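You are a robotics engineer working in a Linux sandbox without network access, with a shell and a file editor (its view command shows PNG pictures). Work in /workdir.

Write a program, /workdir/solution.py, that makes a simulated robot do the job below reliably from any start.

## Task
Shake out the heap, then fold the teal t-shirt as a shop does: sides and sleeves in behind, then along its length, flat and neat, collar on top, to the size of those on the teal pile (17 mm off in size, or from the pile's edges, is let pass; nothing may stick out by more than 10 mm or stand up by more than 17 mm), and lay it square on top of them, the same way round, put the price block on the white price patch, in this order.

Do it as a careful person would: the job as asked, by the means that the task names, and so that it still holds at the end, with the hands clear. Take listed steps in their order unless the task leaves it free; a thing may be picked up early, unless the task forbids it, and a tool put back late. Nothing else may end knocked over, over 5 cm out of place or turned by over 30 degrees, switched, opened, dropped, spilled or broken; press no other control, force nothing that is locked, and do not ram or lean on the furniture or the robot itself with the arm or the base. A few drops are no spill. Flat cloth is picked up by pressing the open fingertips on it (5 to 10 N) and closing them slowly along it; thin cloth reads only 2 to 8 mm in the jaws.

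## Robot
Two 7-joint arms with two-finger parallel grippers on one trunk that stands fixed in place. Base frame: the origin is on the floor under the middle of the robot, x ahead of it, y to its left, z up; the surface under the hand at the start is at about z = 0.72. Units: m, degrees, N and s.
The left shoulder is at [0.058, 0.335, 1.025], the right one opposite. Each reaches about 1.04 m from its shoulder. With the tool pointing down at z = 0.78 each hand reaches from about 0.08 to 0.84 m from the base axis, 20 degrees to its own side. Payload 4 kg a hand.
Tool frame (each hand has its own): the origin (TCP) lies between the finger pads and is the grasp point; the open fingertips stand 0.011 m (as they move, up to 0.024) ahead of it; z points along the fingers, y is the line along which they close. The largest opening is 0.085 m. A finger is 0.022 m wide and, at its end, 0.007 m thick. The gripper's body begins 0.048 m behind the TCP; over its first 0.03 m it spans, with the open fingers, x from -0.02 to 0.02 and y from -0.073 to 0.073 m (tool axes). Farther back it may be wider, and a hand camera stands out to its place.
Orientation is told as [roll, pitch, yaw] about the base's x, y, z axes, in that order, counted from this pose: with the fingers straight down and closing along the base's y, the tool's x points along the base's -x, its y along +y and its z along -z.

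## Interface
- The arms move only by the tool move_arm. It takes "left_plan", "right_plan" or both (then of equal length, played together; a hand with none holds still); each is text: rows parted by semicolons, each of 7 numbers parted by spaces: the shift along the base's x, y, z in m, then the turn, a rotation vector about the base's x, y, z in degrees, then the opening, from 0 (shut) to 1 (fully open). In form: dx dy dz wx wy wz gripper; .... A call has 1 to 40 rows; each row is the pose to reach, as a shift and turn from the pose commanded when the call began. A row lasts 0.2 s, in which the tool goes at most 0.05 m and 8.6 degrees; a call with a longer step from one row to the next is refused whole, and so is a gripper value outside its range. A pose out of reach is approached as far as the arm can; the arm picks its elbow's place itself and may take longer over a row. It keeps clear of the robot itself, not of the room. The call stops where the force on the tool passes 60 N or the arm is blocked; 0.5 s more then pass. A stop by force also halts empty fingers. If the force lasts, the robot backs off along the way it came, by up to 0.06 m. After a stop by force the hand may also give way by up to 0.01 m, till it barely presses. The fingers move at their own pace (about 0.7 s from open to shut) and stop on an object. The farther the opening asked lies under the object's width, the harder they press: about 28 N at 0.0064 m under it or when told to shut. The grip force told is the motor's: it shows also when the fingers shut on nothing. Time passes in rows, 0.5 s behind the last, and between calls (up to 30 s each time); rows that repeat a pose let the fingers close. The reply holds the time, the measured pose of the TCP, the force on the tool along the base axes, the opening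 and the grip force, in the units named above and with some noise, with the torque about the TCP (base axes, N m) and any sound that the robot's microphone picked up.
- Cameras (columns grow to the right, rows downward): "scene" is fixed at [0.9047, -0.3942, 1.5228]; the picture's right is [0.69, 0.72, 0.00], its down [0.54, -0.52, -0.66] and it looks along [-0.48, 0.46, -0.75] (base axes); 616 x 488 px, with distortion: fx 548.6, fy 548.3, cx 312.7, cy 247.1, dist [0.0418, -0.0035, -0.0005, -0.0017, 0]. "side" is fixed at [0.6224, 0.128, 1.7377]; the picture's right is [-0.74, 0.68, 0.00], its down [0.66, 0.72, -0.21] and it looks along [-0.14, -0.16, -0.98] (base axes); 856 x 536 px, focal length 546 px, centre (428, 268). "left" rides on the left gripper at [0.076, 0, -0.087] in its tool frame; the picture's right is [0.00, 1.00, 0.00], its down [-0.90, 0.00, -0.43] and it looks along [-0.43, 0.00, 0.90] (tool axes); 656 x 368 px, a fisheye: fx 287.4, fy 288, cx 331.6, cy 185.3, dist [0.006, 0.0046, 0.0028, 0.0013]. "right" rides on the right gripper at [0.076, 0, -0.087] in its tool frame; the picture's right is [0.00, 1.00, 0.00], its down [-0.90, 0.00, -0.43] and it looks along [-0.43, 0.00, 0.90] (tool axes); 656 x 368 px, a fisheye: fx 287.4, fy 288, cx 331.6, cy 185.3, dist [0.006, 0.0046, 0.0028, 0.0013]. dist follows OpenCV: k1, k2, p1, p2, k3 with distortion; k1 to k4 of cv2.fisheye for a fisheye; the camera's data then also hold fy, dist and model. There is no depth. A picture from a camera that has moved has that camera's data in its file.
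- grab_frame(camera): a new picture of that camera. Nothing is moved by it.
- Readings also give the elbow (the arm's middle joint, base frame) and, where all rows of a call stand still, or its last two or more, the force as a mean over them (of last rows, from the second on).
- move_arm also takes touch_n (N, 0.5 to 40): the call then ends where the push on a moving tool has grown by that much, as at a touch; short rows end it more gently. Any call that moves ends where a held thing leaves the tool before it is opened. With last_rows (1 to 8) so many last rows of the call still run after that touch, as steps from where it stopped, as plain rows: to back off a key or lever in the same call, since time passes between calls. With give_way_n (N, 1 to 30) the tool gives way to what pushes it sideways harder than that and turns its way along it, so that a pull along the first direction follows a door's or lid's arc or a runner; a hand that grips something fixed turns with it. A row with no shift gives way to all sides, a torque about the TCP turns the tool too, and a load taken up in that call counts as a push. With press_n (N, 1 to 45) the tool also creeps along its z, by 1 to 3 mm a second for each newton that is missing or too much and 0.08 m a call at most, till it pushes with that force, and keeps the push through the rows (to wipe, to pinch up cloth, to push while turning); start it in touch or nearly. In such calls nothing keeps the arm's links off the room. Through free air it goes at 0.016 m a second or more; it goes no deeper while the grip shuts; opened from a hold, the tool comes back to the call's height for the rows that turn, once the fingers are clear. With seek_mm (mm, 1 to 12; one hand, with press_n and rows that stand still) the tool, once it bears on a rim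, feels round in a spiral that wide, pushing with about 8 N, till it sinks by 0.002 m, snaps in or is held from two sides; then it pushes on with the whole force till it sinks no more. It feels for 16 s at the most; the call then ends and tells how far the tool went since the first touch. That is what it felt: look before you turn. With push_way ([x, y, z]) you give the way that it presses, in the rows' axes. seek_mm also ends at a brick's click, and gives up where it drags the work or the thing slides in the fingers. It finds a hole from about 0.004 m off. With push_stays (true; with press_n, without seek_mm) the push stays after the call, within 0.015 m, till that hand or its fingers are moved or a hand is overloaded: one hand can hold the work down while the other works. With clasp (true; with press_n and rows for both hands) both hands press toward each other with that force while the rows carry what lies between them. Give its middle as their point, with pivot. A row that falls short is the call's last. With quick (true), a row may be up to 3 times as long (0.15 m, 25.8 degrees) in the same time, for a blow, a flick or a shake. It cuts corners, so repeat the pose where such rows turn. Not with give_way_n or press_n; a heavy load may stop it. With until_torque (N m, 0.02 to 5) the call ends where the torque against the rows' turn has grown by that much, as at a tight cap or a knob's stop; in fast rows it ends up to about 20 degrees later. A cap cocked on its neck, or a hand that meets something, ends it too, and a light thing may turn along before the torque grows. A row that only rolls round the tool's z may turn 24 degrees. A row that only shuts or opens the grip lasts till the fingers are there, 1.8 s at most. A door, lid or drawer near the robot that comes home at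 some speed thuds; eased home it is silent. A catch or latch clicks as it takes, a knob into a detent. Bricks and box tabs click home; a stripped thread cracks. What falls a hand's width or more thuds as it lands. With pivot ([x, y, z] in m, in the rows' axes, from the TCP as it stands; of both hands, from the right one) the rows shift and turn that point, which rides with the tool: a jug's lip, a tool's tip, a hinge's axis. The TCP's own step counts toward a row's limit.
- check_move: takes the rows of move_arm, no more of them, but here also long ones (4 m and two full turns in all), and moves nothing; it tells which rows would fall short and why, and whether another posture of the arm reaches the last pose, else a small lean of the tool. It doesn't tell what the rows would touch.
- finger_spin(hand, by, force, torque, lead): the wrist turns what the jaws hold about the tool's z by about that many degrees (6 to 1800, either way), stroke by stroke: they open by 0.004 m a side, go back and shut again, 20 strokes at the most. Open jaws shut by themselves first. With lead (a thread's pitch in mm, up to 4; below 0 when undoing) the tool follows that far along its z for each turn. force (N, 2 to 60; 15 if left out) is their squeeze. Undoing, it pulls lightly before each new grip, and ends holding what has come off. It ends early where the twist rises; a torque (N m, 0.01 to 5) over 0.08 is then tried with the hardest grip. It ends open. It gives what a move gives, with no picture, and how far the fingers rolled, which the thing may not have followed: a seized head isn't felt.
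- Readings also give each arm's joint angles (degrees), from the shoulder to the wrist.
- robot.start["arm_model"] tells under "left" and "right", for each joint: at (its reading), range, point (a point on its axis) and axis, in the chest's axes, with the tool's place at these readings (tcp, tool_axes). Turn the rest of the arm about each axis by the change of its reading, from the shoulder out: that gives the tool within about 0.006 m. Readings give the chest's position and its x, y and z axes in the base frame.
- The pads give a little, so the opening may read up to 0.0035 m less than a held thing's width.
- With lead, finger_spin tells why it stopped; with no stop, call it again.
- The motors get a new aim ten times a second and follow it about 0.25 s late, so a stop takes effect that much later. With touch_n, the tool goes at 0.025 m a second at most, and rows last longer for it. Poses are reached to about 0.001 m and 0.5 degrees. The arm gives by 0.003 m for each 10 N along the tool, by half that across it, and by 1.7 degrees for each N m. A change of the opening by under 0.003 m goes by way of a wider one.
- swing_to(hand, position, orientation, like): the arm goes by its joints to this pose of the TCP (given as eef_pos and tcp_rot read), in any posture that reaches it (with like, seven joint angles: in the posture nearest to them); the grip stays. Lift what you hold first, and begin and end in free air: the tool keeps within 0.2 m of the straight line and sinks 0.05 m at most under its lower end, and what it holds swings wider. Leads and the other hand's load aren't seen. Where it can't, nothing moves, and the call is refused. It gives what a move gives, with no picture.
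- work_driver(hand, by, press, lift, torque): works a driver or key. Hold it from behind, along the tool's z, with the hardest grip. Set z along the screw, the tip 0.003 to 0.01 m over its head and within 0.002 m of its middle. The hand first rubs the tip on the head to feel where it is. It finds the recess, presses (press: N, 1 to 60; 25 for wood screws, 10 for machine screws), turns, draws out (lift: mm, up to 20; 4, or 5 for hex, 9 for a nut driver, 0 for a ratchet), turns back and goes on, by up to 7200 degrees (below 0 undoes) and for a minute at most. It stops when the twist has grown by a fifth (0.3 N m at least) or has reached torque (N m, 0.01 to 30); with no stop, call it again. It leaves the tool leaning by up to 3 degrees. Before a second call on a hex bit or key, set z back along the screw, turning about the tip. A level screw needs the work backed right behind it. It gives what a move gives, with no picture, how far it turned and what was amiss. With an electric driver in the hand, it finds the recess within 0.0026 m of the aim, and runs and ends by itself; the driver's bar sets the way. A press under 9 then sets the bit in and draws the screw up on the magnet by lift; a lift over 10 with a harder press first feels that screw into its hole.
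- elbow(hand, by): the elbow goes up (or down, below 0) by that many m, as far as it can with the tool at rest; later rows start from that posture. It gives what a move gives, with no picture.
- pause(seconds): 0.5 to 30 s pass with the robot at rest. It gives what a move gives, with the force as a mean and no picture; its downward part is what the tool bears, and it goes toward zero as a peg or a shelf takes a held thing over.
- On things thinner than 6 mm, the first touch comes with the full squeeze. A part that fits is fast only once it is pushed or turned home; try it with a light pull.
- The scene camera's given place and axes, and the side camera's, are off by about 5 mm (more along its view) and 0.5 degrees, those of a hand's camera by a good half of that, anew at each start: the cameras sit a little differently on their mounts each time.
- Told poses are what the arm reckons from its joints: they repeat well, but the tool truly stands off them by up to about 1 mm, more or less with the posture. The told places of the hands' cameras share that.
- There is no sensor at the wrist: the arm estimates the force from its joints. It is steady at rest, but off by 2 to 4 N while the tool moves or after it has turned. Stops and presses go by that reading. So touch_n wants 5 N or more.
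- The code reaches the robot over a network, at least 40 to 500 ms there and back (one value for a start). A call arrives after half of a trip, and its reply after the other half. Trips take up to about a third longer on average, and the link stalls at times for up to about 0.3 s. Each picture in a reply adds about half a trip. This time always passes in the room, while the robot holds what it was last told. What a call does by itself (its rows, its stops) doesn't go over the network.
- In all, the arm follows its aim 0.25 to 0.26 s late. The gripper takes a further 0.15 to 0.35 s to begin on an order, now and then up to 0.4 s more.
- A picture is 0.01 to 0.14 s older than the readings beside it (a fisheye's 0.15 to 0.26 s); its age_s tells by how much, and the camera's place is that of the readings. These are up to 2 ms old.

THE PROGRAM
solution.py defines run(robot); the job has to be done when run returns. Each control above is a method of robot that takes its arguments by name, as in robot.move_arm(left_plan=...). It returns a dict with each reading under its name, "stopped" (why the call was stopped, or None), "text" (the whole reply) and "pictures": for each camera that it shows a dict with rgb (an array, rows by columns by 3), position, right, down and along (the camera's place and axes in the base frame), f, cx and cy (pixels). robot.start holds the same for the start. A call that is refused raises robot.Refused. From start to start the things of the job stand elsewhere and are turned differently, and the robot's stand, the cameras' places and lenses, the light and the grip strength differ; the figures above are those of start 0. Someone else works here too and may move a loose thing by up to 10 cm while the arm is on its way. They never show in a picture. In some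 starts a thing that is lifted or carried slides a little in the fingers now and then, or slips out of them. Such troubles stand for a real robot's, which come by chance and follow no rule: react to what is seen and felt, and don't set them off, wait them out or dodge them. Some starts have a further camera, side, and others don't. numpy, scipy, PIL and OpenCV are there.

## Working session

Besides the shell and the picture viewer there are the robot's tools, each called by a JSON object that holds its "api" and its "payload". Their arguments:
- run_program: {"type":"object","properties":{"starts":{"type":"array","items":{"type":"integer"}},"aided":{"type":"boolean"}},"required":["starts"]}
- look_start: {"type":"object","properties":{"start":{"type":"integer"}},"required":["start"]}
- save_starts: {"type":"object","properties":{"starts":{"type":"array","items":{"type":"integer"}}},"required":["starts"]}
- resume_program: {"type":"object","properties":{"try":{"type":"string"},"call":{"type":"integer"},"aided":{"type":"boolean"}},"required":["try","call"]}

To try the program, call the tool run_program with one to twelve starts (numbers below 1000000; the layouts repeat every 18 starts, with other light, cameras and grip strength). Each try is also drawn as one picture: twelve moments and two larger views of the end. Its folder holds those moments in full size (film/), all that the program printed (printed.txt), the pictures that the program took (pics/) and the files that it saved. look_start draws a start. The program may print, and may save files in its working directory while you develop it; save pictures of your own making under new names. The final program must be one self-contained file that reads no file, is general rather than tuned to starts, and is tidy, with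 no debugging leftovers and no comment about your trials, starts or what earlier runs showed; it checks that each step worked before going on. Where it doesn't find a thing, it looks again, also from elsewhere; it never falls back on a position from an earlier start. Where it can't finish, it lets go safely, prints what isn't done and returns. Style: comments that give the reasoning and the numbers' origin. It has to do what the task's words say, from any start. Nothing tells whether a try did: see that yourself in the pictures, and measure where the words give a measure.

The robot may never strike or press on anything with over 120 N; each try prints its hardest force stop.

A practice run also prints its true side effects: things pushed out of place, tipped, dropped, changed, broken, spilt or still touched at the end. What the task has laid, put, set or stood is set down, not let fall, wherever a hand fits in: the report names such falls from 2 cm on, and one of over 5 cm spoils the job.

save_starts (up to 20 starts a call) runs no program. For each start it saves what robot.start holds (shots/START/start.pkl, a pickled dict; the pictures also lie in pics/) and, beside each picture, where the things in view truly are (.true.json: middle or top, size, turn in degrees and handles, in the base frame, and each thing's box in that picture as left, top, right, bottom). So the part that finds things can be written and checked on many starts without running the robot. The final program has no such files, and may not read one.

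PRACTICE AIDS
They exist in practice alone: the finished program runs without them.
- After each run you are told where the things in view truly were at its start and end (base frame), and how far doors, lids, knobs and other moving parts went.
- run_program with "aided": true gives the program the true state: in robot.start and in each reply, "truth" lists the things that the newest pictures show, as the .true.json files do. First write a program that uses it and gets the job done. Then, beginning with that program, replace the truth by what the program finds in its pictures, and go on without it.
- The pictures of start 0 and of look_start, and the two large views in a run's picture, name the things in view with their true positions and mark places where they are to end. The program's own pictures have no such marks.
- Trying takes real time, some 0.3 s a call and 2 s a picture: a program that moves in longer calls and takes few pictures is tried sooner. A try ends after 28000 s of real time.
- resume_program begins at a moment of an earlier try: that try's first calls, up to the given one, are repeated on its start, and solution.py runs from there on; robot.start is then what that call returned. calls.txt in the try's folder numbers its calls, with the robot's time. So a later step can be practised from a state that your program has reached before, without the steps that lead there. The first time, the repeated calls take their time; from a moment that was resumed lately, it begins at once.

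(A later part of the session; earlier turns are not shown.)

View /workdir/pics/side0.png

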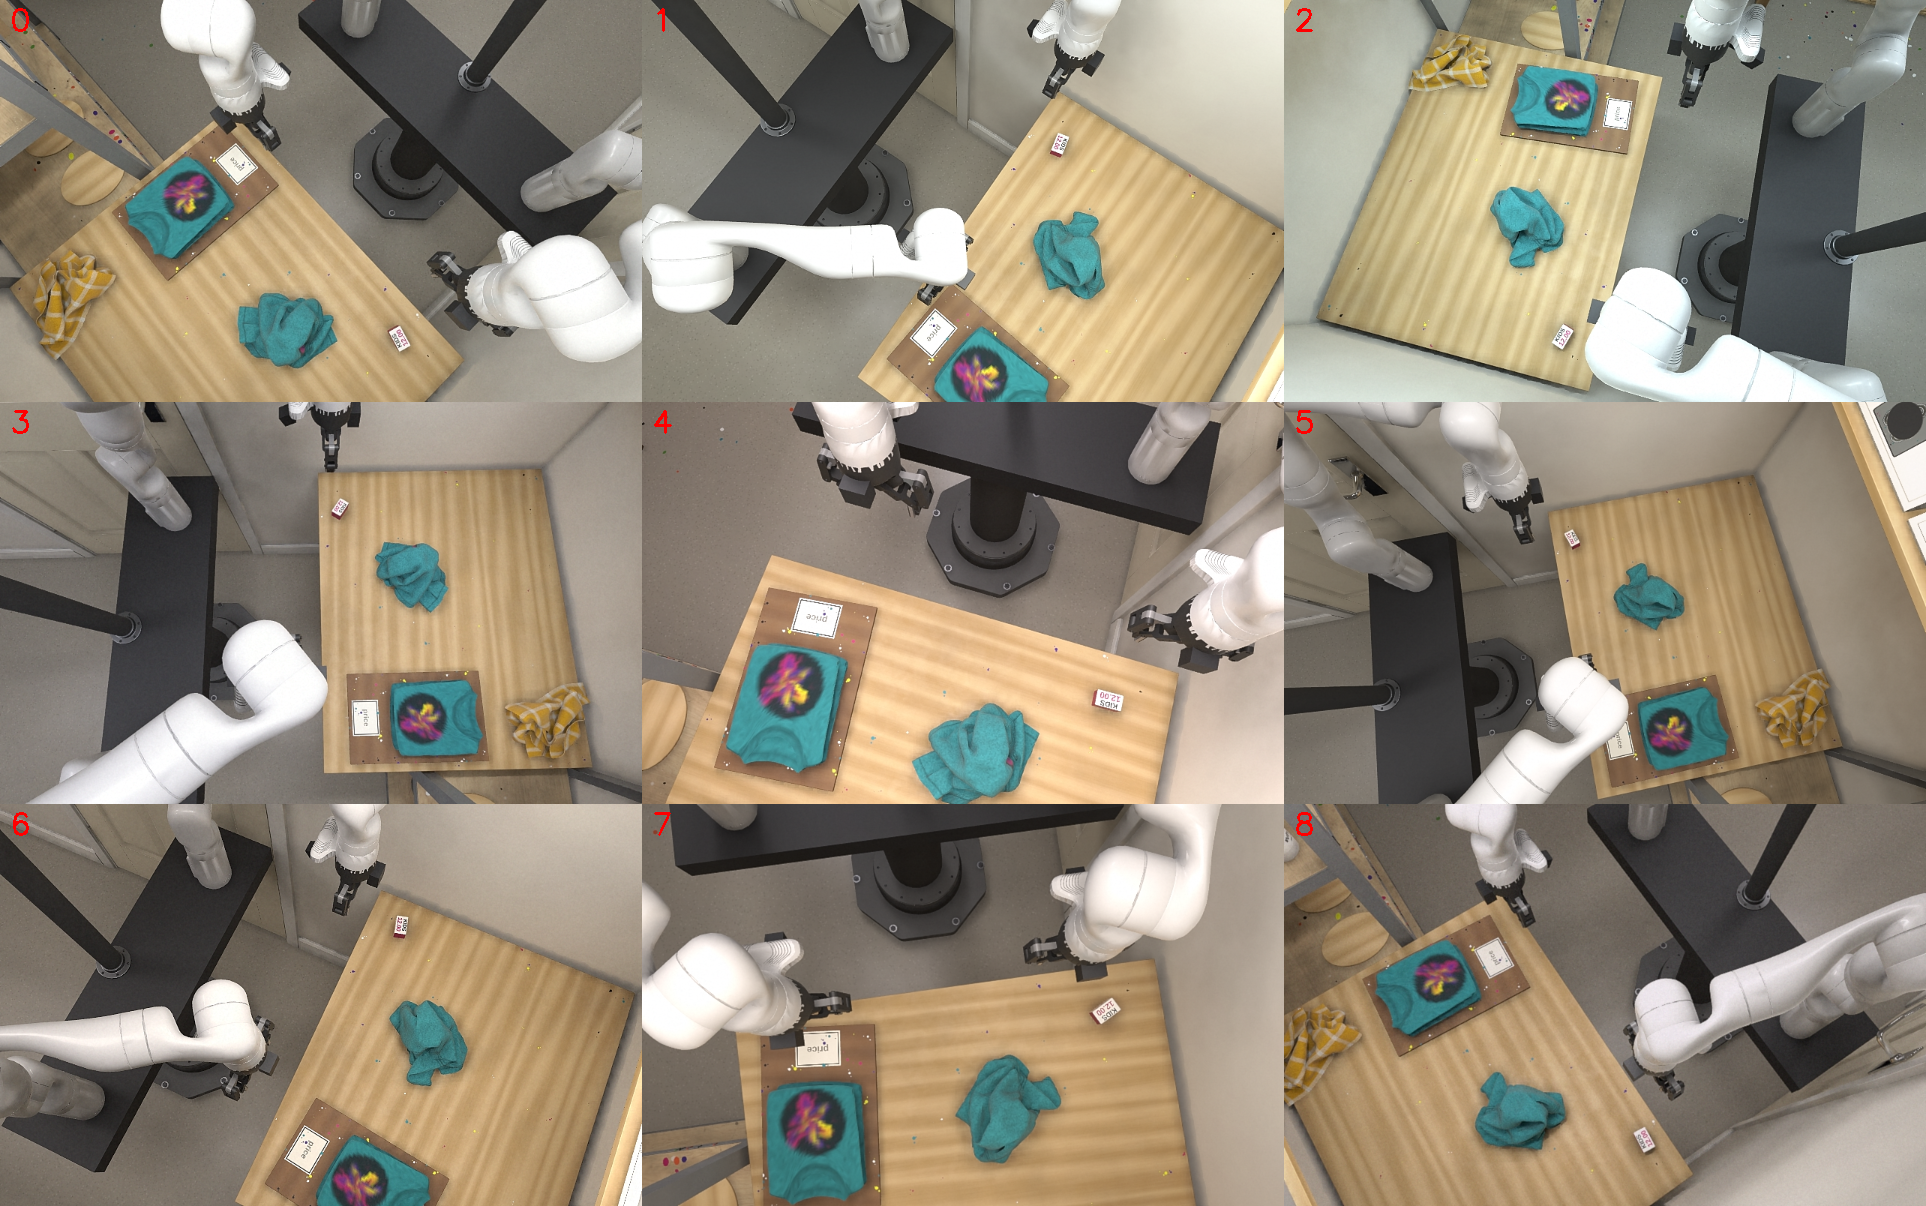

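View /workdir/pics/side1.png

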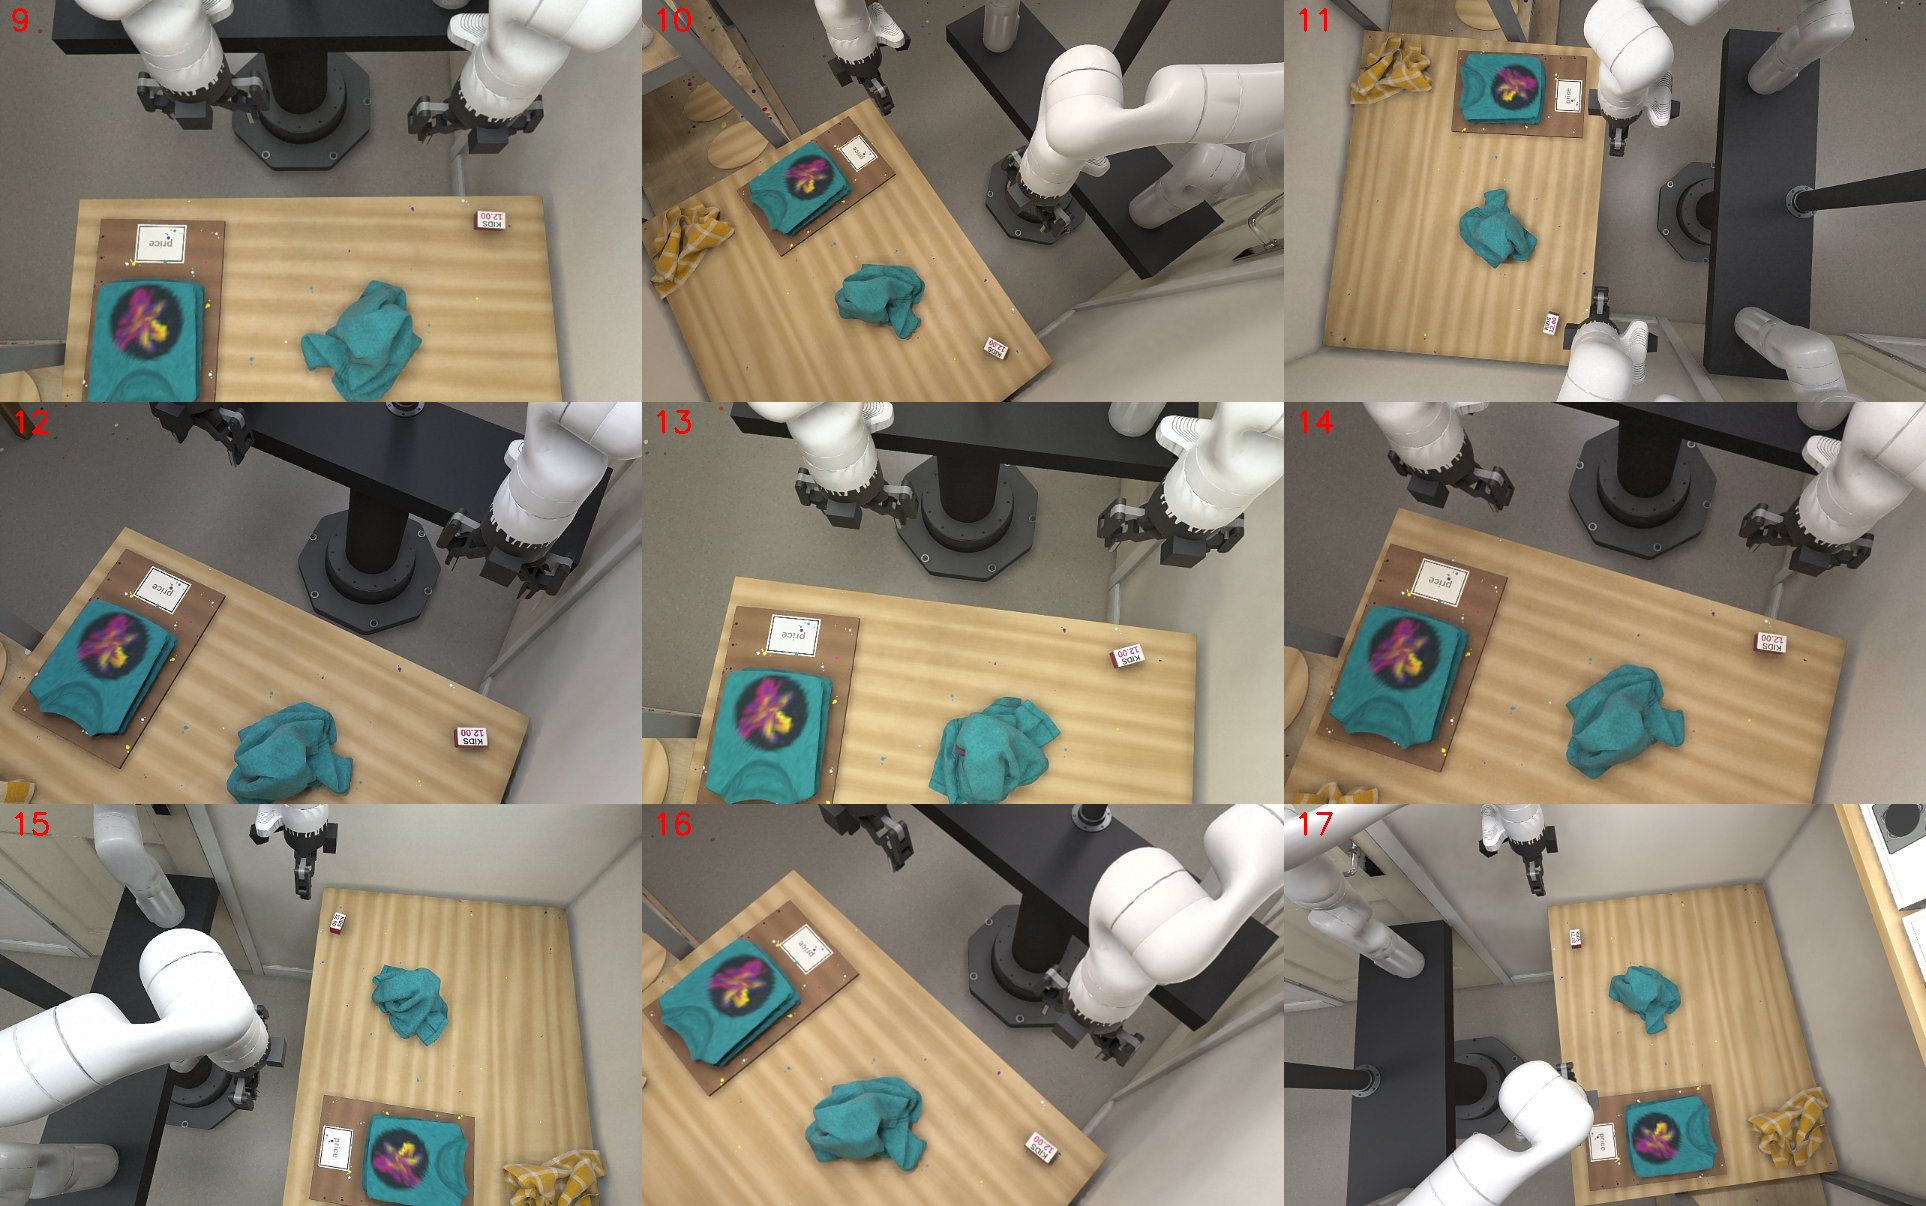

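```bash
cd /workdir; python3 -c "import mujoco; print(mujoco.__version__)"; python3 -c "
import importlib.metadata as m
print(sorted((d.metadata['Name'],d.version) for d in m.distributions()))"
```

```text
3.10.0
[('PyOpenGL', '3.1.10'), ('absl-py', '2.2.2'), ('etils', '1.12.0'), ('fsspec', '2024.12.0'), ('glfw', '2.10.0'), ('importlib_resources', '6.4.4'), ('mujoco', '3.10.0'), ('numpy', '2.3.5'), ('opencv-python-headless', '4.12.0.88'), ('pillow', '12.3.0'), ('scipy', '1.16.1'), ('typing_extensions', '4.15.0'), ('zipp', '3.21.0')]
```

{"api": "save_starts", "payload": {"starts": [18,19,20,21,22,23,100,101,102,103,1000,1001,5002,5003,77777,123456,500001,999999]}}

```text
shots/18: start.pkl, pics/000_scene.true.json, pics/000_right.true.json, pics/000_left.true.json, pics/000_side.true.json
shots/19: start.pkl, pics/000_scene.true.json, pics/000_right.true.json, pics/000_left.true.json, pics/000_side.true.json
shots/20: start.pkl, pics/000_scene.true.json, pics/000_right.true.json, pics/000_left.true.json, pics/000_side.true.json
shots/21: start.pkl, pics/000_scene.true.json, pics/000_right.true.json, pics/000_left.true.json, pics/000_side.true.json
shots/22: start.pkl, pics/000_scene.true.json, pics/000_right.true.json, pics/000_left.true.json, pics/000_side.true.json
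shots/23: start.pkl, pics/000_scene.true.json, pics/000_right.true.json, pics/000_left.true.json, pics/000_side.true.json
shots/100: start.pkl, pics/000_scene.true.json, pics/000_right.true.json, pics/000_left.true.json, pics/000_side.true.json
shots/101: start.pkl, pics/000_scene.true.json, pics/000_right.true.json, pics/000_left.true.json, pics/000_side.true.json
shots/102: start.pkl, pics/000_scene.true.json, pics/000_right.true.json, pics/000_left.true.json, pics/000_side.true.json
shots/103: start.pkl, pics/000_scene.true.json, pics/000_right.true.json, pics/000_left.true.json, pics/000_side.true.json
shots/1000: start.pkl, pics/000_scene.true.json, pics/000_right.true.json, pics/000_left.true.json, pics/000_side.true.json
shots/1001: start.pkl, pics/000_scene.true.json, pics/000_right.true.json, pics/000_left.true.json, pics/000_side.true.json
shots/5002: start.pkl, pics/000_scene.true.json, pics/000_right.true.json, pics/000_left.true.json, pics/000_side.true.json
shots/5003: start.pkl, pics/000_scene.true.json, pics/000_right.true.json, pics/000_left.true.json, pics/000_side.true.json
shots/77777: start.pkl, pics/000_scene.true.json, pics/000_right.true.json, pics/000_left.true.json, pics/000_side.true.json
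shots/123456: start.pkl, pics/000_scene.true.json, pics/000_right.true.json, pics/000_left.true.json, pics/000_side.true.json
shots/500001: start.pkl, pics/000_scene.true.json, pics/000_right.true.json, pics/000_left.true.json, pics/000_side.true.json
shots/999999: start.pkl, pics/000_scene.true.json, pics/000_right.true.json, pics/000_left.true.json, pics/000_side.true.json
```

```bash
cd /workdir; mkdir -p dev; cat > dev/cam.py <<'E'
import numpy as np, cv2, json
def project(c, P):
    P=np.asarray(P,float); d=P-np.asarray(c['position'])
    x=d@np.asarray(c['right']); y=d@np.asarray(c['down']); z=d@np.asarray(c['along'])
    f=c['f']; fy=c.get('fy',f); k=c.get('dist')
    if c.get('model')=='fisheye':
        r=np.hypot(x,y)+1e-12; th=np.arctan2(r,z); t2=th*th
        s=th*(1+t2*(k[0]+t2*(k[1]+t2*(k[2]+t2*k[3]))))/r
        a,b=x*s,y*s
    else:
        z=np.maximum(z,1e-3); a,b=x/z,y/z
        if k is not None:
            r2=np.minimum(a*a+b*b,2); g=1+r2*(k[0]+r2*(k[1]+r2*k[4]))
            a,b=a*g+2*k[2]*a*b+k[3]*(r2+2*a*a), b*g+k[2]*(r2+2*b*b)+2*k[3]*a*b
    return np.stack([f*a+c['cx'],fy*b+c['cy']],-1)
def top(c,z=0.72,x0=0.4,x1=1.25,y0=-0.5,y1=0.55,res=0.001):
    xs=np.arange(x1,x0,-res); ys=np.arange(y1,y0,-res)
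    X,Y=np.meshgrid(xs,ys,indexing='ij')
    uv=project(c,np.stack([X,Y,np.full_like(X,z)],-1)).astype(np.float32)
    return cv2.remap(c['rgb'],uv[...,0],uv[...,1],cv2.INTER_CUBIC)
def grid(im,x0=0.4,x1=1.25,y0=-0.5,y1=0.55,res=0.001):
    im=im.copy()
    for x in np.arange(np.ceil(x0*10)/10,x1,0.1):
        r=int((x1-x)/res); cv2.line(im,(0,r),(12,r),(255,0,0),1); cv2.putText(im,'%.1f'%x,(14,r+4),0,0.4,(255,0,0))
        for y in np.arange(np.ceil(y0*10)/10,y1,0.1):
            c=int((y1-y)/res); cv2.drawMarker(im,(c,r),(255,0,0),0,5)
    for y in np.arange(np.ceil(y0*10)/10,y1,0.1):
        c=int((y1-y)/res); cv2.putText(im,'%.1f'%y,(c-10,12),0,0.4,(255,0,0))
    return im
def load(p):
    c=json.load(open(p.replace('.png','.json'))); c['rgb']=cv2.imread(p)[...,::-1].copy(); return c
E
python3 -c "
import sys; sys.path.insert(0,'dev')
from cam import *
import pickle,os
for s in sorted(map(int,os.listdir('shots'))):
    d=pickle.load(open(f'shots/{s}/start.pkl','rb'))
    print(s,[(k,p['rgb'].shape[:2],p['f'],p.get('model'),p['position'].round(2).tolist() if k in('scene','side') else (p['position']-d[k+'_eef_pos']).round(3).tolist()) for k,p in d['pictures'].items()])
d=pickle.load(open('shots/11/start.pkl','rb'))
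cv2.imwrite('pics/top.png',grid(top(d['pictures']['side']))[...,::-1])
ims=[]
for s in range(18):
    d=pickle.load(open(f'shots/{s}/start.pkl','rb'))
    im=cv2.resize(d['pictures']['scene']['rgb'],(308,244),interpolation=cv2.INTER_AREA); ims.append(im)
cv2.imwrite('pics/scene.png',np.vstack([np.hstack(ims[i*6:i*6+6]) for i in range(3)])[...,::-1])
"
```

```text
0 [('scene', (488, 616), 548.6, 'radial', [0.9, -0.39, 1.52]), ('right', (368, 656), 287.4, 'fisheye', [-0.076, 0.0, 0.087]), ('left', (368, 656), 287.4, 'fisheye', [-0.077, 0.0, 0.087]), ('side', (536, 856), 546.1, None, [0.62, 0.13, 1.74])]
1 [('scene', (488, 616), 512.5, 'radial', [0.73, -0.46, 1.52]), ('right', (368, 656), 287.4, 'fisheye', [-0.077, -0.0, 0.086]), ('left', (368, 656), 287.4, 'fisheye', [-0.075, -0.001, 0.087]), ('side', (536, 856), 736.3, None, [0.62, -0.17, 2.06])]
2 [('scene', (488, 616), 508.4, 'radial', [0.7, -0.64, 1.34]), ('right', (368, 656), 287.4, 'fisheye', [-0.077, 0.0, 0.087]), ('left', (368, 656), 287.4, 'fisheye', [-0.076, -0.001, 0.088]), ('side', (536, 856), 516.8, None, [0.49, 0.28, 1.72])]
3 [('scene', (488, 616), 651.6, 'radial', [0.61, -0.77, 1.77]), ('right', (368, 656), 287.4, 'fisheye', [-0.077, -0.0, 0.086]), ('left', (368, 656), 287.4, 'fisheye', [-0.076, 0.0, 0.087]), ('side', (536, 856), 479.2, None, [0.48, -0.16, 1.72])]
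4 [('scene', (488, 616), 570.9, 'radial', [0.95, -0.49, 1.4]), ('right', (368, 656), 287.4, 'fisheye', [-0.077, 0.0, 0.086]), ('left', (368, 656), 287.4, 'fisheye', [-0.076, -0.001, 0.087]), ('side', (536, 856), 676.1, None, [0.73, 0.12, 1.72])]
5 [('scene', (488, 616), 651.6, 'radial', [0.19, -1.26, 1.76]), ('right', (368, 656), 287.4, 'fisheye', [-0.077, 0.0, 0.086]), ('left', (368, 656), 287.4, 'fisheye', [-0.077, -0.0, 0.087]), ('side', (536, 856), 453.4, None, [0.56, -0.08, 1.74])]
6 [('scene', (488, 616), 578.9, 'radial', [0.99, -0.47, 1.36]), ('right', (368, 656), 287.4, 'fisheye', [-0.076, 0.0, 0.086]), ('left', (368, 656), 287.4, 'fisheye', [-0.077, 0.001, 0.087]), ('side', (536, 856), 736.3, None, [0.63, -0.23, 2.06])]
7 [('scene', (488, 616), 584.3, 'radial', [0.97, -0.4, 1.45]), ('right', (368, 656), 287.4, 'fisheye', [-0.076, 0.0, 0.086]), ('left', (368, 656), 287.4, 'fisheye', [-0.077, 0.001, 0.087]), ('side', (536, 856), 672.3, None, [0.59, 0.06, 1.74])]
8 [('scene', (488, 616), 651.6, 'radial', [0.62, -0.89, 1.61]), ('right', (368, 656), 287.4, 'fisheye', [-0.076, 0.0, 0.086]), ('left', (368, 656), 287.4, 'fisheye', [-0.076, 0.0, 0.088]), ('side', (536, 856), 736.3, None, [0.65, 0.36, 2.05])]
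9 [('scene', (488, 616), 481.1, 'radial', [0.7, -0.51, 1.49]), ('right', (368, 656), 287.4, 'fisheye', [-0.077, -0.001, 0.086]), ('left', (368, 656), 287.4, 'fisheye', [-0.076, 0.001, 0.088]), ('side', (536, 856), 736.3, None, [0.72, 0.07, 1.73])]
10 [('scene', (488, 616), 565.2, 'radial', [0.91, -0.28, 1.59]), ('right', (368, 656), 287.4, 'fisheye', [-0.076, 0.0, 0.087]), ('left', (368, 656), 287.4, 'fisheye', [-0.077, 0.001, 0.087]), ('side', (536, 856), 519.8, None, [0.62, 0.31, 1.72])]
11 [('scene', (488, 616), 477.0, 'radial', [0.62, -0.62, 1.4]), ('right', (368, 656), 287.4, 'fisheye', [-0.076, 0.0, 0.087]), ('left', (368, 656), 287.4, 'fisheye', [-0.076, 0.001, 0.087]), ('side', (536, 856), 505.8, None, [0.46, 0.12, 1.75])]
12 [('scene', (488, 616), 453.3, 'radial', [0.57, -0.52, 1.54]), ('right', (368, 656), 287.4, 'fisheye', [-0.076, 0.0, 0.086]), ('left', (368, 656), 287.4, 'fisheye', [-0.076, 0.001, 0.087]), ('side', (536, 856), 736.3, None, [0.82, 0.24, 1.7])]
13 [('scene', (488, 616), 464.2, 'radial', [0.71, -0.51, 1.51]), ('right', (368, 656), 287.4, 'fisheye', [-0.076, 0.0, 0.087]), ('left', (368, 656), 287.4, 'fisheye', [-0.077, 0.0, 0.088]), ('side', (536, 856), 736.3, None, [0.72, 0.08, 1.72])]
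14 [('scene', (488, 616), 476.0, 'radial', [0.73, -0.54, 1.49]), ('right', (368, 656), 287.4, 'fisheye', [-0.076, 0.0, 0.086]), ('left', (368, 656), 287.4, 'fisheye', [-0.077, 0.001, 0.088]), ('side', (536, 856), 736.3, None, [0.75, 0.11, 1.71])]
15 [('scene', (488, 616), 593.5, 'radial', [0.94, 0.33, 1.57]), ('right', (368, 656), 287.4, 'fisheye', [-0.076, 0.0, 0.086]), ('left', (368, 656), 287.4, 'fisheye', [-0.076, 0.001, 0.088]), ('side', (536, 856), 521.0, None, [0.56, -0.23, 1.69])]
16 [('scene', (488, 616), 461.0, 'radial', [0.46, -0.53, 1.49]), ('right', (368, 656), 287.4, 'fisheye', [-0.076, 0.0, 0.086]), ('left', (368, 656), 287.4, 'fisheye', [-0.077, 0.001, 0.087]), ('side', (536, 856), 694.7, None, [0.7, 0.33, 1.69])]
17 [('scene', (488, 616), 591.8, 'radial', [1.0, -0.49, 1.35]), ('right', (368, 656), 287.4, 'fisheye', [-0.076, -0.0, 0.086]), ('left', (368, 656), 287.4, 'fisheye', [-0.077, -0.001, 0.087]), ('side', (536, 856), 472.5, None, [0.59, -0.12, 1.73])]
18 [('scene', (488, 616), 557.8, 'radial', [0.99, -0.39, 1.46]), ('right', (368, 656), 287.4, 'fisheye', [-0.076, 0.0, 0.086]), ('left', (368, 656), 287.4, 'fisheye', [-0.076, 0.001, 0.087]), ('side', (536, 856), 736.3, None, [0.76, 0.1, 1.71])]
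19 [('scene', (488, 616), 515.9, 'radial', [0.73, -0.51, 1.47]), ('right', (368, 656), 287.4, 'fisheye', [-0.076, 0.0, 0.086]), ('left', (368, 656), 287.4, 'fisheye', [-0.076, -0.001, 0.087]), ('side', (536, 856), 616.2, None, [0.78, 0.26, 1.67])]
20 [('scene', (488, 616), 651.6, 'radial', [0.12, -0.84, 1.58]), ('right', (368, 656), 287.4, 'fisheye', [-0.076, -0.0, 0.087]), ('left', (368, 656), 287.4, 'fisheye', [-0.076, 0.0, 0.087]), ('side', (536, 856), 736.3, None, [0.81, 0.05, 1.71])]
21 [('scene', (488, 616), 467.0, 'radial', [0.59, -0.61, 1.44]), ('right', (368, 656), 287.4, 'fisheye', [-0.076, 0.0, 0.086]), ('left', (368, 656), 287.4, 'fisheye', [-0.076, 0.001, 0.085]), ('side', (536, 856), 736.3, None, [0.64, -0.22, 2.06])]
22 [('scene', (488, 616), 544.7, 'radial', [0.63, -0.49, 1.54]), ('right', (368, 656), 287.4, 'fisheye', [-0.077, 0.0, 0.087]), ('left', (368, 656), 287.4, 'fisheye', [-0.076, -0.0, 0.087]), ('side', (536, 856), 677.3, None, [0.79, 0.14, 1.7])]
23 [('scene', (488, 616), 561.3, 'radial', [0.92, -0.4, 1.5]), ('right', (368, 656), 287.4, 'fisheye', [-0.077, -0.0, 0.087]), ('left', (368, 656), 287.4, 'fisheye', [-0.076, -0.001, 0.087]), ('side', (536, 856), 656.4, None, [0.68, 0.1, 1.74])]
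100 [('scene', (488, 616), 483.0, 'radial', [0.74, -0.55, 1.46]), ('right', (368, 656), 287.4, 'fisheye', [-0.077, -0.0, 0.086]), ('left', (368, 656), 287.4, 'fisheye', [-0.076, -0.001, 0.088]), ('side', (536, 856), 467.4, None, [0.54, -0.07, 1.75])]
101 [('scene', (488, 616), 558.4, 'radial', [1.03, -0.48, 1.34]), ('right', (368, 656), 287.4, 'fisheye', [-0.077, 0.0, 0.086]), ('left', (368, 656), 287.4, 'fisheye', [-0.077, -0.0, 0.087]), ('side', (536, 856), 513.2, None, [0.63, -0.11, 1.73])]
102 [('scene', (488, 616), 595.4, 'radial', [1.01, -0.49, 1.35]), ('right', (368, 656), 287.4, 'fisheye', [-0.076, 0.0, 0.086]), ('left', (368, 656), 287.4, 'fisheye', [-0.076, 0.001, 0.087]), ('side', (536, 856), 731.1, None, [0.69, 0.01, 1.75])]
103 [('scene', (488, 616), 576.9, 'radial', [0.94, -0.32, 1.54]), ('right', (368, 656), 287.4, 'fisheye', [-0.076, 0.0, 0.086]), ('left', (368, 656), 287.4, 'fisheye', [-0.077, 0.0, 0.087]), ('side', (536, 856), 627.9, None, [0.24, -0.0, 1.7])]
1000 [('scene', (488, 616), 481.3, 'radial', [0.67, -0.63, 1.39]), ('right', (368, 656), 287.4, 'fisheye', [-0.077, 0.0, 0.086]), ('left', (368, 656), 287.4, 'fisheye', [-0.076, -0.001, 0.087]), ('side', (536, 856), 736.3, None, [0.84, 0.02, 1.7])]
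1001 [('scene', (488, 616), 464.8, 'radial', [0.59, -0.59, 1.45]), ('right', (368, 656), 287.4, 'fisheye', [-0.076, 0.001, 0.086]), ('left', (368, 656), 287.4, 'fisheye', [-0.077, 0.0, 0.087]), ('side', (536, 856), 577.5, None, [0.63, 0.12, 1.75])]
5002 [('scene', (488, 616), 651.6, 'radial', [0.7, -0.93, 1.52]), ('right', (368, 656), 287.4, 'fisheye', [-0.076, 0.0, 0.087]), ('left', (368, 656), 287.4, 'fisheye', [-0.077, -0.001, 0.087]), ('side', (536, 856), 736.3, None, [0.66, -0.27, 2.04])]
5003 [('scene', (488, 616), 497.0, 'radial', [0.7, -0.63, 1.37]), ('right', (368, 656), 287.4, 'fisheye', [-0.077, 0.0, 0.086]), ('left', (368, 656), 287.4, 'fisheye', [-0.077, -0.001, 0.087]), ('side', (536, 856), 717.0, None, [0.67, 0.02, 1.74])]
77777 [('scene', (488, 616), 550.2, 'radial', [0.89, -0.36, 1.55]), ('right', (368, 656), 287.4, 'fisheye', [-0.077, 0.001, 0.086]), ('left', (368, 656), 287.4, 'fisheye', [-0.078, -0.0, 0.088]), ('side', (536, 856), 600.8, None, [0.76, 0.25, 1.69])]
123456 [('scene', (488, 616), 561.5, 'radial', [0.92, -0.49, 1.42]), ('right', (368, 656), 287.4, 'fisheye', [-0.076, 0.0, 0.086]), ('left', (368, 656), 287.4, 'fisheye', [-0.077, 0.001, 0.087]), ('side', (536, 856), 736.3, None, [0.7, 0.08, 1.75])]
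500001 [('scene', (488, 616), 557.2, 'radial', [0.98, -0.47, 1.36]), ('right', (368, 656), 287.4, 'fisheye', [-0.076, -0.0, 0.086]), ('left', (368, 656), 287.4, 'fisheye', [-0.077, 0.001, 0.087]), ('side', (536, 856), 534.3, None, [0.59, 0.32, 1.7])]
999999 [('scene', (488, 616), 498.1, 'radial', [0.4, -0.64, 1.35]), ('right', (368, 656), 287.4, 'fisheye', [-0.076, 0.001, 0.086]), ('left', (368, 656), 287.4, 'fisheye', [-0.077, 0.001, 0.087]), ('side', (536, 856), 736.3, None, [0.69, -0.24, 2.05])]
```

View /workdir/pics/top.png

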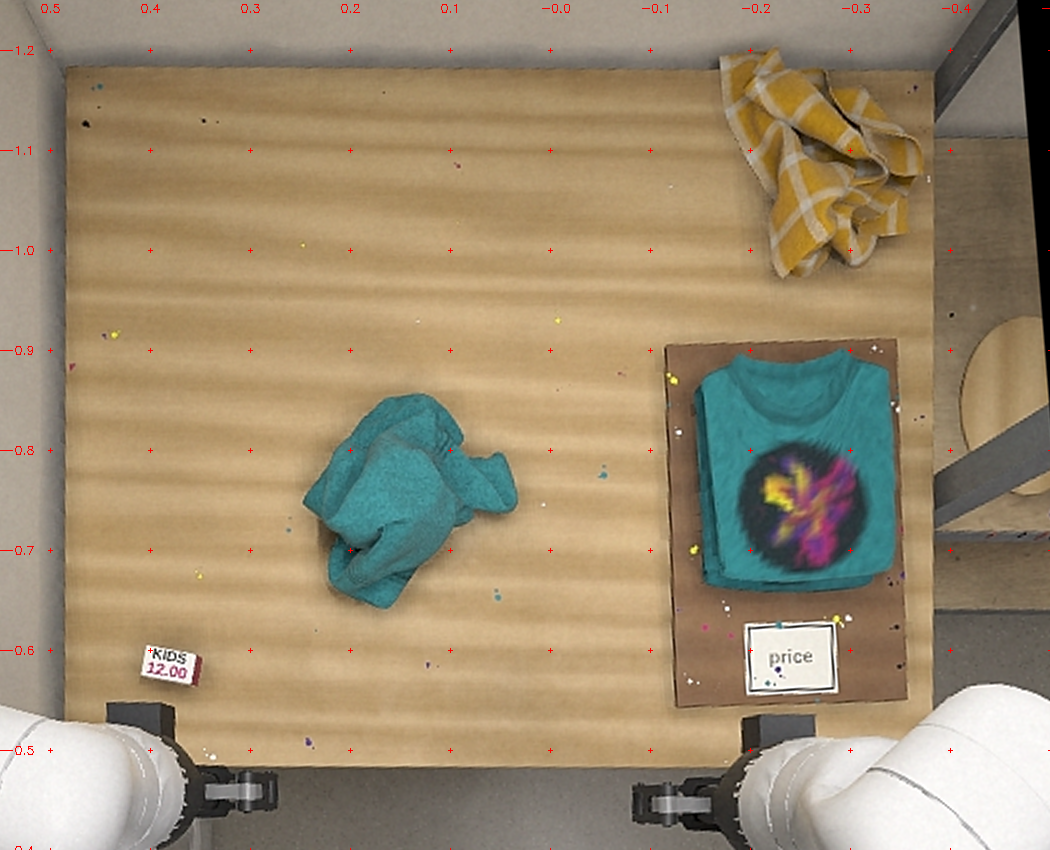

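View /workdir/pics/scene.png

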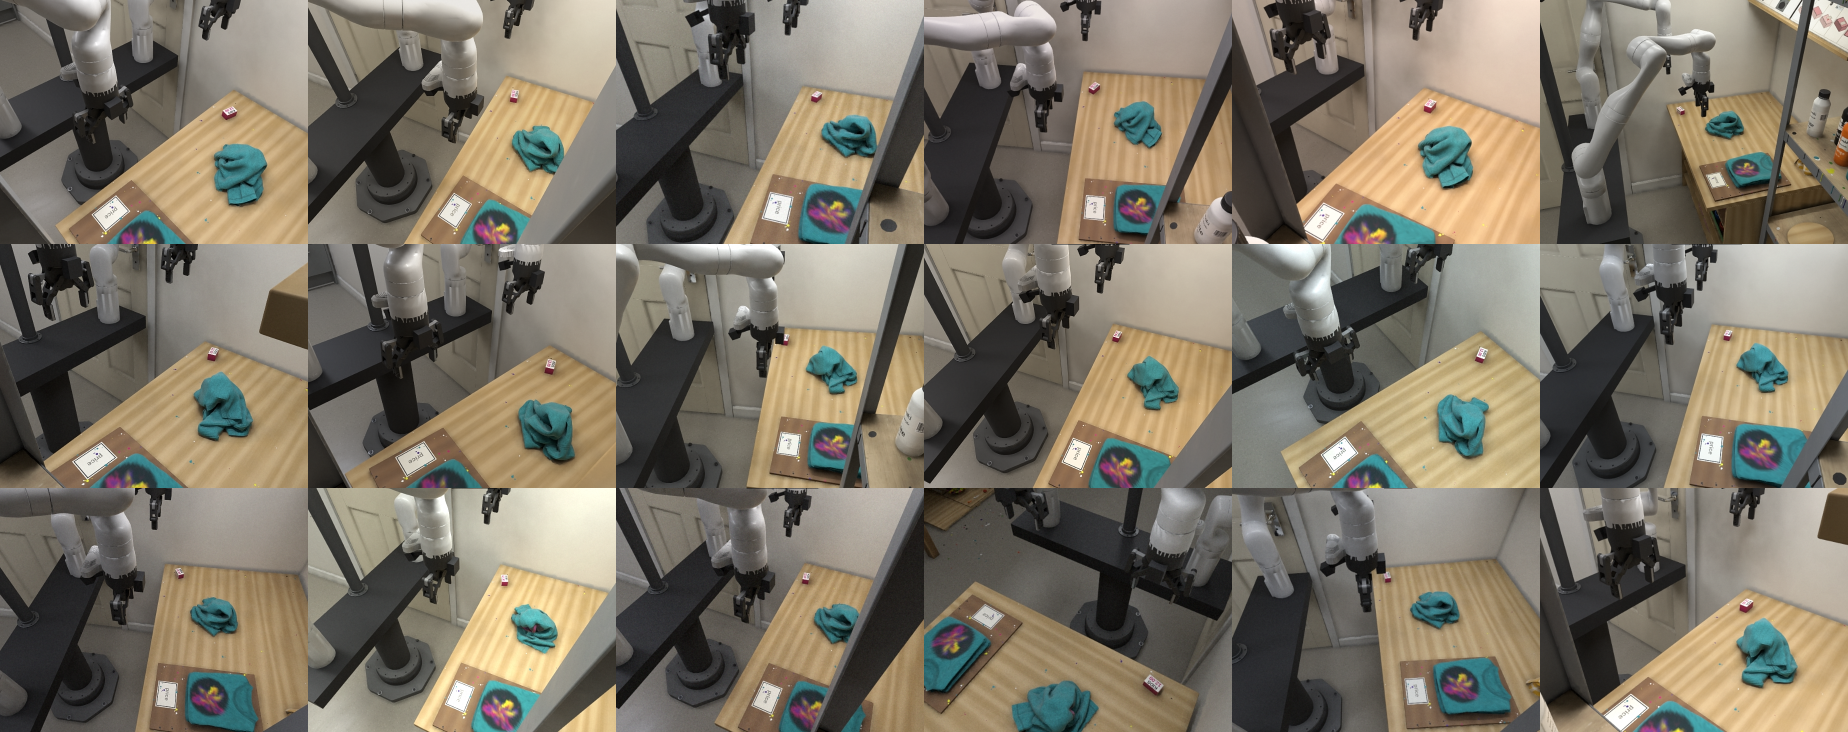

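```bash
cd /workdir; cat > dev/base.py <<'E'
import time, pickle
import numpy as np, cv2
from scipy.spatial.transform import Rotation as Rot, Slerp
R0=np.diag([-1.,1.,-1.])
HANDS=('left','right')
def rpy(r=0,p=0,y=0): return Rot.from_euler('xyz',[r,p,y],degrees=True).as_matrix()@R0
def axes(z,y):
    z=np.array(z,float); z/=np.linalg.norm(z); y=np.array(y,float); y-=z*(y@z); y/=np.linalg.norm(y)
    return np.stack([np.cross(y,z),y,z],1)
class Arms:
    def __init__(s,robot):
        s.robot=robot; s.last=robot.start; s.grip={h:(1.0 if robot.start[h+'_width']>0.08 else 0.0 if robot.start[h+'_gripper_force']>5 else robot.start[h+'_width']/0.085) for h in HANDS}
        s.t0=time.time()
    def pos(s,h): return np.array(s.last[h+'_eef_pos'],float)
    def rot(s,h): return rpy(*s.last[h+'_tcp_rot'])
    def width(s,h): return s.last[h+'_width']
    def log(s,tag):
        r=s.last
        print('%-14s real %.0f t %.1f'%(tag,time.time()-s.t0,r['t']),'stop',r['stopped'],list(r.get('pictures') or []))
        for h in HANDS: print('     ',h,r[h+'_eef_pos'],r[h+'_tcp_rot'],'F',r[h+'_force'],'w',r[h+'_width'],r[h+'_gripper_force'],'el',r[h+'_elbow'],'q',r[h+'_joint angles'])
    def truth(s,r):
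        for o in r.get('truth') or []:
            if o['name']=='teal t-shirt': print('   truth',o); return o
    def look(s,cam):
        r=s.robot.grab_frame(camera=cam); s.tr=s.truth(r); return r['pictures'][cam]
    def go(s,*steps,speed=0.24,turn=8.0,tag='go',**kw):
        """steps: dicts hand->(pos,R,grip), optional 'n' rows"""
        hs=[h for h in HANDS if any(h in st for st in steps)]
        cur={h:(s.pos(h),s.rot(h),s.grip[h]) for h in hs}; rows={h:[] for h in hs}
        for st in steps:
            goal={}; n=st.get('n',1)
            for h in hs:
                g=st.get(h,(None,None,None)); g=tuple(c if v is None else v for v,c in zip(g,cur[h]))
                goal[h]=(np.array(g[0],float),g[1],g[2])
                n=max(n,np.linalg.norm(goal[h][0]-cur[h][0])/(st.get('speed',speed)*0.2),np.degrees(Rot.from_matrix(g[1]@cur[h][1].T).magnitude())/turn)
            n=int(np.ceil(n-1e-6))
            for h in hs:
                w=Rot.from_matrix(goal[h][1]@cur[h][1].T).as_rotvec()
                for i in range(1,n+1):
                    a=i/n; rows[h].append((cur[h][0]*(1-a)+goal[h][0]*a,Rot.from_rotvec(w*a).as_matrix()@cur[h][1],cur[h][2]*(1-a)+goal[h][2]*a))
            cur=goal
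        N=len(rows[hs[0]])
        for i in range(0,N,40):
            plans={}
            for h in hs:
                p0,r0=s.pos(h),s.rot(h)
                plans[h+'_plan']=';'.join(' '.join('%.5f'%v for v in [*(p-p0),*Rot.from_matrix(R@r0.T).as_rotvec(degrees=True),min(1,max(0,g))]) for p,R,g in rows[h][i:i+40])
                s.grip[h]=rows[h][i:i+40][-1][2]
            s.last=s.robot.move_arm(**plans,**kw); s.log(tag)
            if s.last['stopped']: print(s.last['text']); break
        return s.last
E
cat dev/base.py > solution.py; cat >> solution.py <<'E'
def run(robot):
    a=Arms(robot); a.truth(robot.start)
    a.go({'left':([0.75,0.15,0.92],rpy(),0.7),'right':([0.62,-0.2,1.05],rpy(0,-30,60),1)})
    print(a.last['text'])
    a.look('left')
    a.go({'left':([0.75,0.15,0.78],None,None)},{'left':(None,None,0),'n':4})
    a.look('right')
    a.go({'left':([0.7,0.15,1.0],rpy(0,-30,0),None)},{'left':([0.7,0.15,1.3],rpy(0,-70,0),None),'right':([0.6,-0.2,1.08],rpy(0,-60,70),None)})
    for c in ('right','side','scene','left'): a.look(c)
    a.log('end')
E
```

```text
(no output)
```

{"api": "run_program", "payload": {"starts": [3], "aided": true}}

```text
start 3: the program ran to its end; ended at 11 s after 9 calls; force stops 0; side effects: none; picture: runs/003_start3/film.png
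truly, at the start (base frame, m): teal t-shirt middle [0.745, 0.146, 0.752], its own corners (two of the hem, then the upper outer ends) [[0.666, 0.142, 0.721], [0.738, 0.151, 0.721], [0.794, 0.048, 0.721], [0.69, 0.223, 0.721]], the middle of its top edge [0.829, 0.124, 0.725], 20% lying open; price block middle [0.546, 0.348, 0.735], turned -123.0 degrees; white price patch top [0.595, -0.251, 0.729], turned -90.0 degrees
truly, at the end (base frame, m): teal t-shirt middle [0.745, 0.146, 0.752], its own corners (two of the hem, then the upper outer ends) [[0.666, 0.142, 0.721], [0.738, 0.151, 0.721], [0.794, 0.048, 0.721], [0.69, 0.223, 0.721]], the middle of its top edge [0.829, 0.124, 0.725], 20% lying open; price block middle [0.546, 0.348, 0.735], turned -123.0 degrees; white price patch top [0.595, -0.251, 0.729], turned -90.0 degrees; folded teal t-shirt middle [0.778, -0.253, 0.76], turned -89.0 degrees; market board middle [0.73, -0.251, 0.724], turned -90.0 degrees; folded teal t-shirt middle [0.776, -0.25, 0.739], turned -91.0 degrees; bottle of white paint middle [0.837, -0.48, 1.179], turned -99.0 degrees; bottle cap middle [0.837, -0.48, 1.256], turned -99.0 degrees
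6.8, -112.6, 82.0, 68.7, 87.0, 175.3]
   truth {'name': 'teal t-shirt', 'centre': [0.745, 0.146, 0.752], 'corners': [[0.793, 0.029, 0.728], [0.843, 0.102, 0.722], [0.674, 0.246, 0.724], [0.644, 0.198, 0.723]], 'top_z': 0.83, 'own_corners': [[0.666, 0.142, 0.721], [0.738, 0.151, 0.721], [0.794, 0.048, 0.721], [0.69, 0.223, 0.721]], 'lies_open': 0.2, 'neck': [0.829, 0.124, 0.725]}
go             real 28 t 8.6 stop None []
      left [0.6993, 0.1496, 1.1718] [0.4, -52.9, -0.6] F [2.0, -1.1, 0.8] w 0.0 17.2 el [0.2171, -0.007, 1.2221] q [67.3, 61.4, 119.0, 86.8, -87.9, 71.8, -147.4]
      right [0.5991, -0.198, 1.0611] [3.1, -39.2, 57.7] F [3.5, -5.7, 1.3] w 0.0853 0.1 el [0.4343, -0.5219, 1.0351] q [-24.9, 89.1, -146.6, 88.5, 91.5, 107.3, 175.5]
   truth {'name': 'teal t-shirt', 'centre': [0.745, 0.146, 0.752], 'corners': [[0.793, 0.029, 0.728], [0.843, 0.102, 0.722], [0.674, 0.246, 0.724], [0.644, 0.198, 0.723]], 'top_z': 0.83, 'own_corners': [[0.666, 0.142, 0.721], [0.738, 0.151, 0.721], [0.794, 0.048, 0.721], [0.69, 0.223, 0.721]], 'lies_open': 0.2, 'neck': [0.829, 0.124, 0.725]}
   truth {'name': 'teal t-shirt', 'centre': [0.745, 0.146, 0.752], 'corners': [[0.793, 0.029, 0.728], [0.843, 0.102, 0.722], [0.674, 0.246, 0.724], [0.644, 0.198, 0.723]], 'top_z': 0.83, 'own_corners': [[0.666, 0.142, 0.721], [0.738, 0.151, 0.721], [0.794, 0.048, 0.721], [0.69, 0.223, 0.721]], 'lies_open': 0.2, 'neck': [0.829, 0.124, 0.725]}
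   truth {'name': 'teal t-shirt', 'centre': [0.745, 0.146, 0.752], 'corners': [[0.793, 0.029, 0.728], [0.843, 0.102, 0.722], [0.674, 0.246, 0.724], [0.644, 0.198, 0.723]], 'top_z': 0.83, 'own_corners': [[0.666, 0.142, 0.721], [0.738, 0.151, 0.721], [0.794, 0.048, 0.721], [0.69, 0.223, 0.721]], 'lies_open': 0.2, 'neck': [0.829, 0.124, 0.725]}
   truth {'name': 'teal t-shirt', 'centre': [0.745, 0.146, 0.752], 'corners': [[0.793, 0.029, 0.728], [0.843, 0.102, 0.722], [0.674, 0.246, 0.724], [0.644, 0.198, 0.723]], 'top_z': 0.83, 'own_corners': [[0.666, 0.142, 0.721], [0.738, 0.151, 0.721], [0.794, 0.048, 0.721], [0.69, 0.223, 0.721]], 'lies_open': 0.2, 'neck': [0.829, 0.124, 0.725]}
end            real 35 t 8.6 stop None []
      left [0.6993, 0.1496, 1.1718] [0.4, -52.9, -0.6] F [2.0, -1.1, 0.8] w 0.0 17.2 el [0.2171, -0.007, 1.2221] q [67.3, 61.4, 119.0, 86.8, -87.9, 71.8, -147.4]
      right [0.5991, -0.198, 1.0611] [3.1, -39.2, 57.7] F [3.5, -5.7, 1.3] w 0.0853 0.1 el [0.4343, -0.5219, 1.0351] q [-24.9, 89.1, -146.6, 88.5, 91.5, 107.3, 175.5]
```

```bash
cd /workdir; ls -R runs/003_start3 | head -50; grep -v truth runs/003_start3/printed.txt; cat runs/003_start3/calls.txt | cut -c1-200
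```

```text
runs/003_start3:
calls.txt
film
film.png
pics
printed.txt
solution.py

runs/003_start3/film:
00_0s.png
01_0s.png
02_5s.png
03_5s.png
04_5s.png
05_5s.png
06_10s.png
07_10s.png
08_10s.png
09_10s.png
10_11s.png
11_11s.png

runs/003_start3/pics:
000_left.json
000_left.png
000_right.json
000_right.png
000_scene.json
000_scene.png
000_side.json
000_side.png
002_left.json
002_left.png
005_right.json
005_right.png
007_right.json
007_right.png
008_side.json
008_side.png
009_scene.json
009_scene.png
010_left.json
010_left.png
go             real 3 t 3.0 stop None []
      left [0.7171, 0.173, 0.9376] [0.0, 0.0, 0.1] F [3.7, -1.1, 0.6] w 0.0628 0.0 el [0.415, 0.152, 1.165] q [28.3, 69.7, 88.0, 31.2, -77.4, 106.3, -175.8]
      right [0.5993, -0.1947, 1.0522] [1.8, -27.0, 52.6] F [3.6, -3.4, 0.3] w 0.0853 0.0 el [0.373, -0.5549, 1.195] q [-33.6, 67.0, -112.8, 82.1, 68.8, 87.0, 175.3]
t: 3.0
left_eef_pos: [0.7171, 0.173, 0.9376]
left_tcp_rot: [0.0, 0.0, 0.1]
left_force: [3.7, -1.1, 0.6]
left_moment: [0.12, 0.46, 0.03]
left_width: 0.0628
left_gripper_force: 0.0
left_joint angles: [28.3, 69.7, 88.0, 31.2, -77.4, 106.3, -175.8]
left_elbow: [0.415, 0.152, 1.165]
left hand out of reach, approached as far as the arm can: row 8 (row 8: joint 7 at its end (1 is at the shoulder); short by 0.008 m and 0.0 degrees)
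right_eef_pos: [0.5993, -0.1947, 1.0522]
right_tcp_rot: [1.8, -27.0, 52.6]
right_force: [3.6, -3.4, 0.3]
right_moment: [0.3, 0.28, 0.24]
right_width: 0.0853
right_gripper_force: 0.0
right_joint angles: [-33.6, 67.0, -112.8, 82.1, 68.8, 87.0, 175.3]
right_elbow: [0.373, -0.5549, 1.195]
left joints allow a turn about the tool's z of: [350.0, 0.0]
right joints allow a turn about the tool's z of: [360.0, 0.0]
chest position: [-0.0001, -0.0001, 1.0248]
chest axes: [[1.0, -0.0001, 0.0], [0.0001, 1.0, 0.0], [0.0, 0.0, 1.0]]
go             real 12 t 5.5 stop None []
      left [0.737, 0.1578, 0.8376] [0.1, -0.1, -0.3] F [2.1, 0.1, -0.3] w 0.0596 0.1 el [0.4259, 0.1368, 1.1019] q [29.5, 78.5, 89.6, 33.0, -83.3, 99.3, -175.6]
      right [0.5994, -0.1947, 1.0522] [1.8, -26.8, 52.6] F [2.6, -4.2, -0.1] w 0.0853 0.1 el [0.373, -0.5539, 1.1961] q [-33.6, 66.8, -112.6, 82.0, 68.7, 87.0, 175.3]
go             real 28 t 8.6 stop None []
      left [0.6993, 0.1496, 1.1718] [0.4, -52.9, -0.6] F [2.0, -1.1, 0.8] w 0.0 17.2 el [0.2171, -0.007, 1.2221] q [67.3, 61.4, 119.0, 86.8, -87.9, 71.8, -147.4]
      right [0.5991, -0.198, 1.0611] [3.1, -39.2, 57.7] F [3.5, -5.7, 1.3] w 0.0853 0.1 el [0.4343, -0.5219, 1.0351] q [-24.9, 89.1, -146.6, 88.5, 91.5, 107.3, 175.5]
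end            real 35 t 8.6 stop None []
      left [0.6993, 0.1496, 1.1718] [0.4, -52.9, -0.6] F [2.0, -1.1, 0.8] w 0.0 17.2 el [0.2171, -0.007, 1.2221] q [67.3, 61.4, 119.0, 86.8, -87.9, 71.8, -147.4]
      right [0.5991, -0.198, 1.0611] [3.1, -39.2, 57.7] F [3.5, -5.7, 1.3] w 0.0853 0.1 el [0.4343, -0.5219, 1.0351] q [-24.9, 89.1, -146.6, 88.5, 91.5, 107.3, 175.5]
1 3.0 s move_arm
2 3.4 s grab_frame
3 5.5 s move_arm
4 5.8 s grab_frame
5 8.6 s move_arm
6 9.0 s grab_frame
7 9.4 s grab_frame
8 9.9 s grab_frame
9 10.4 s grab_frame
```

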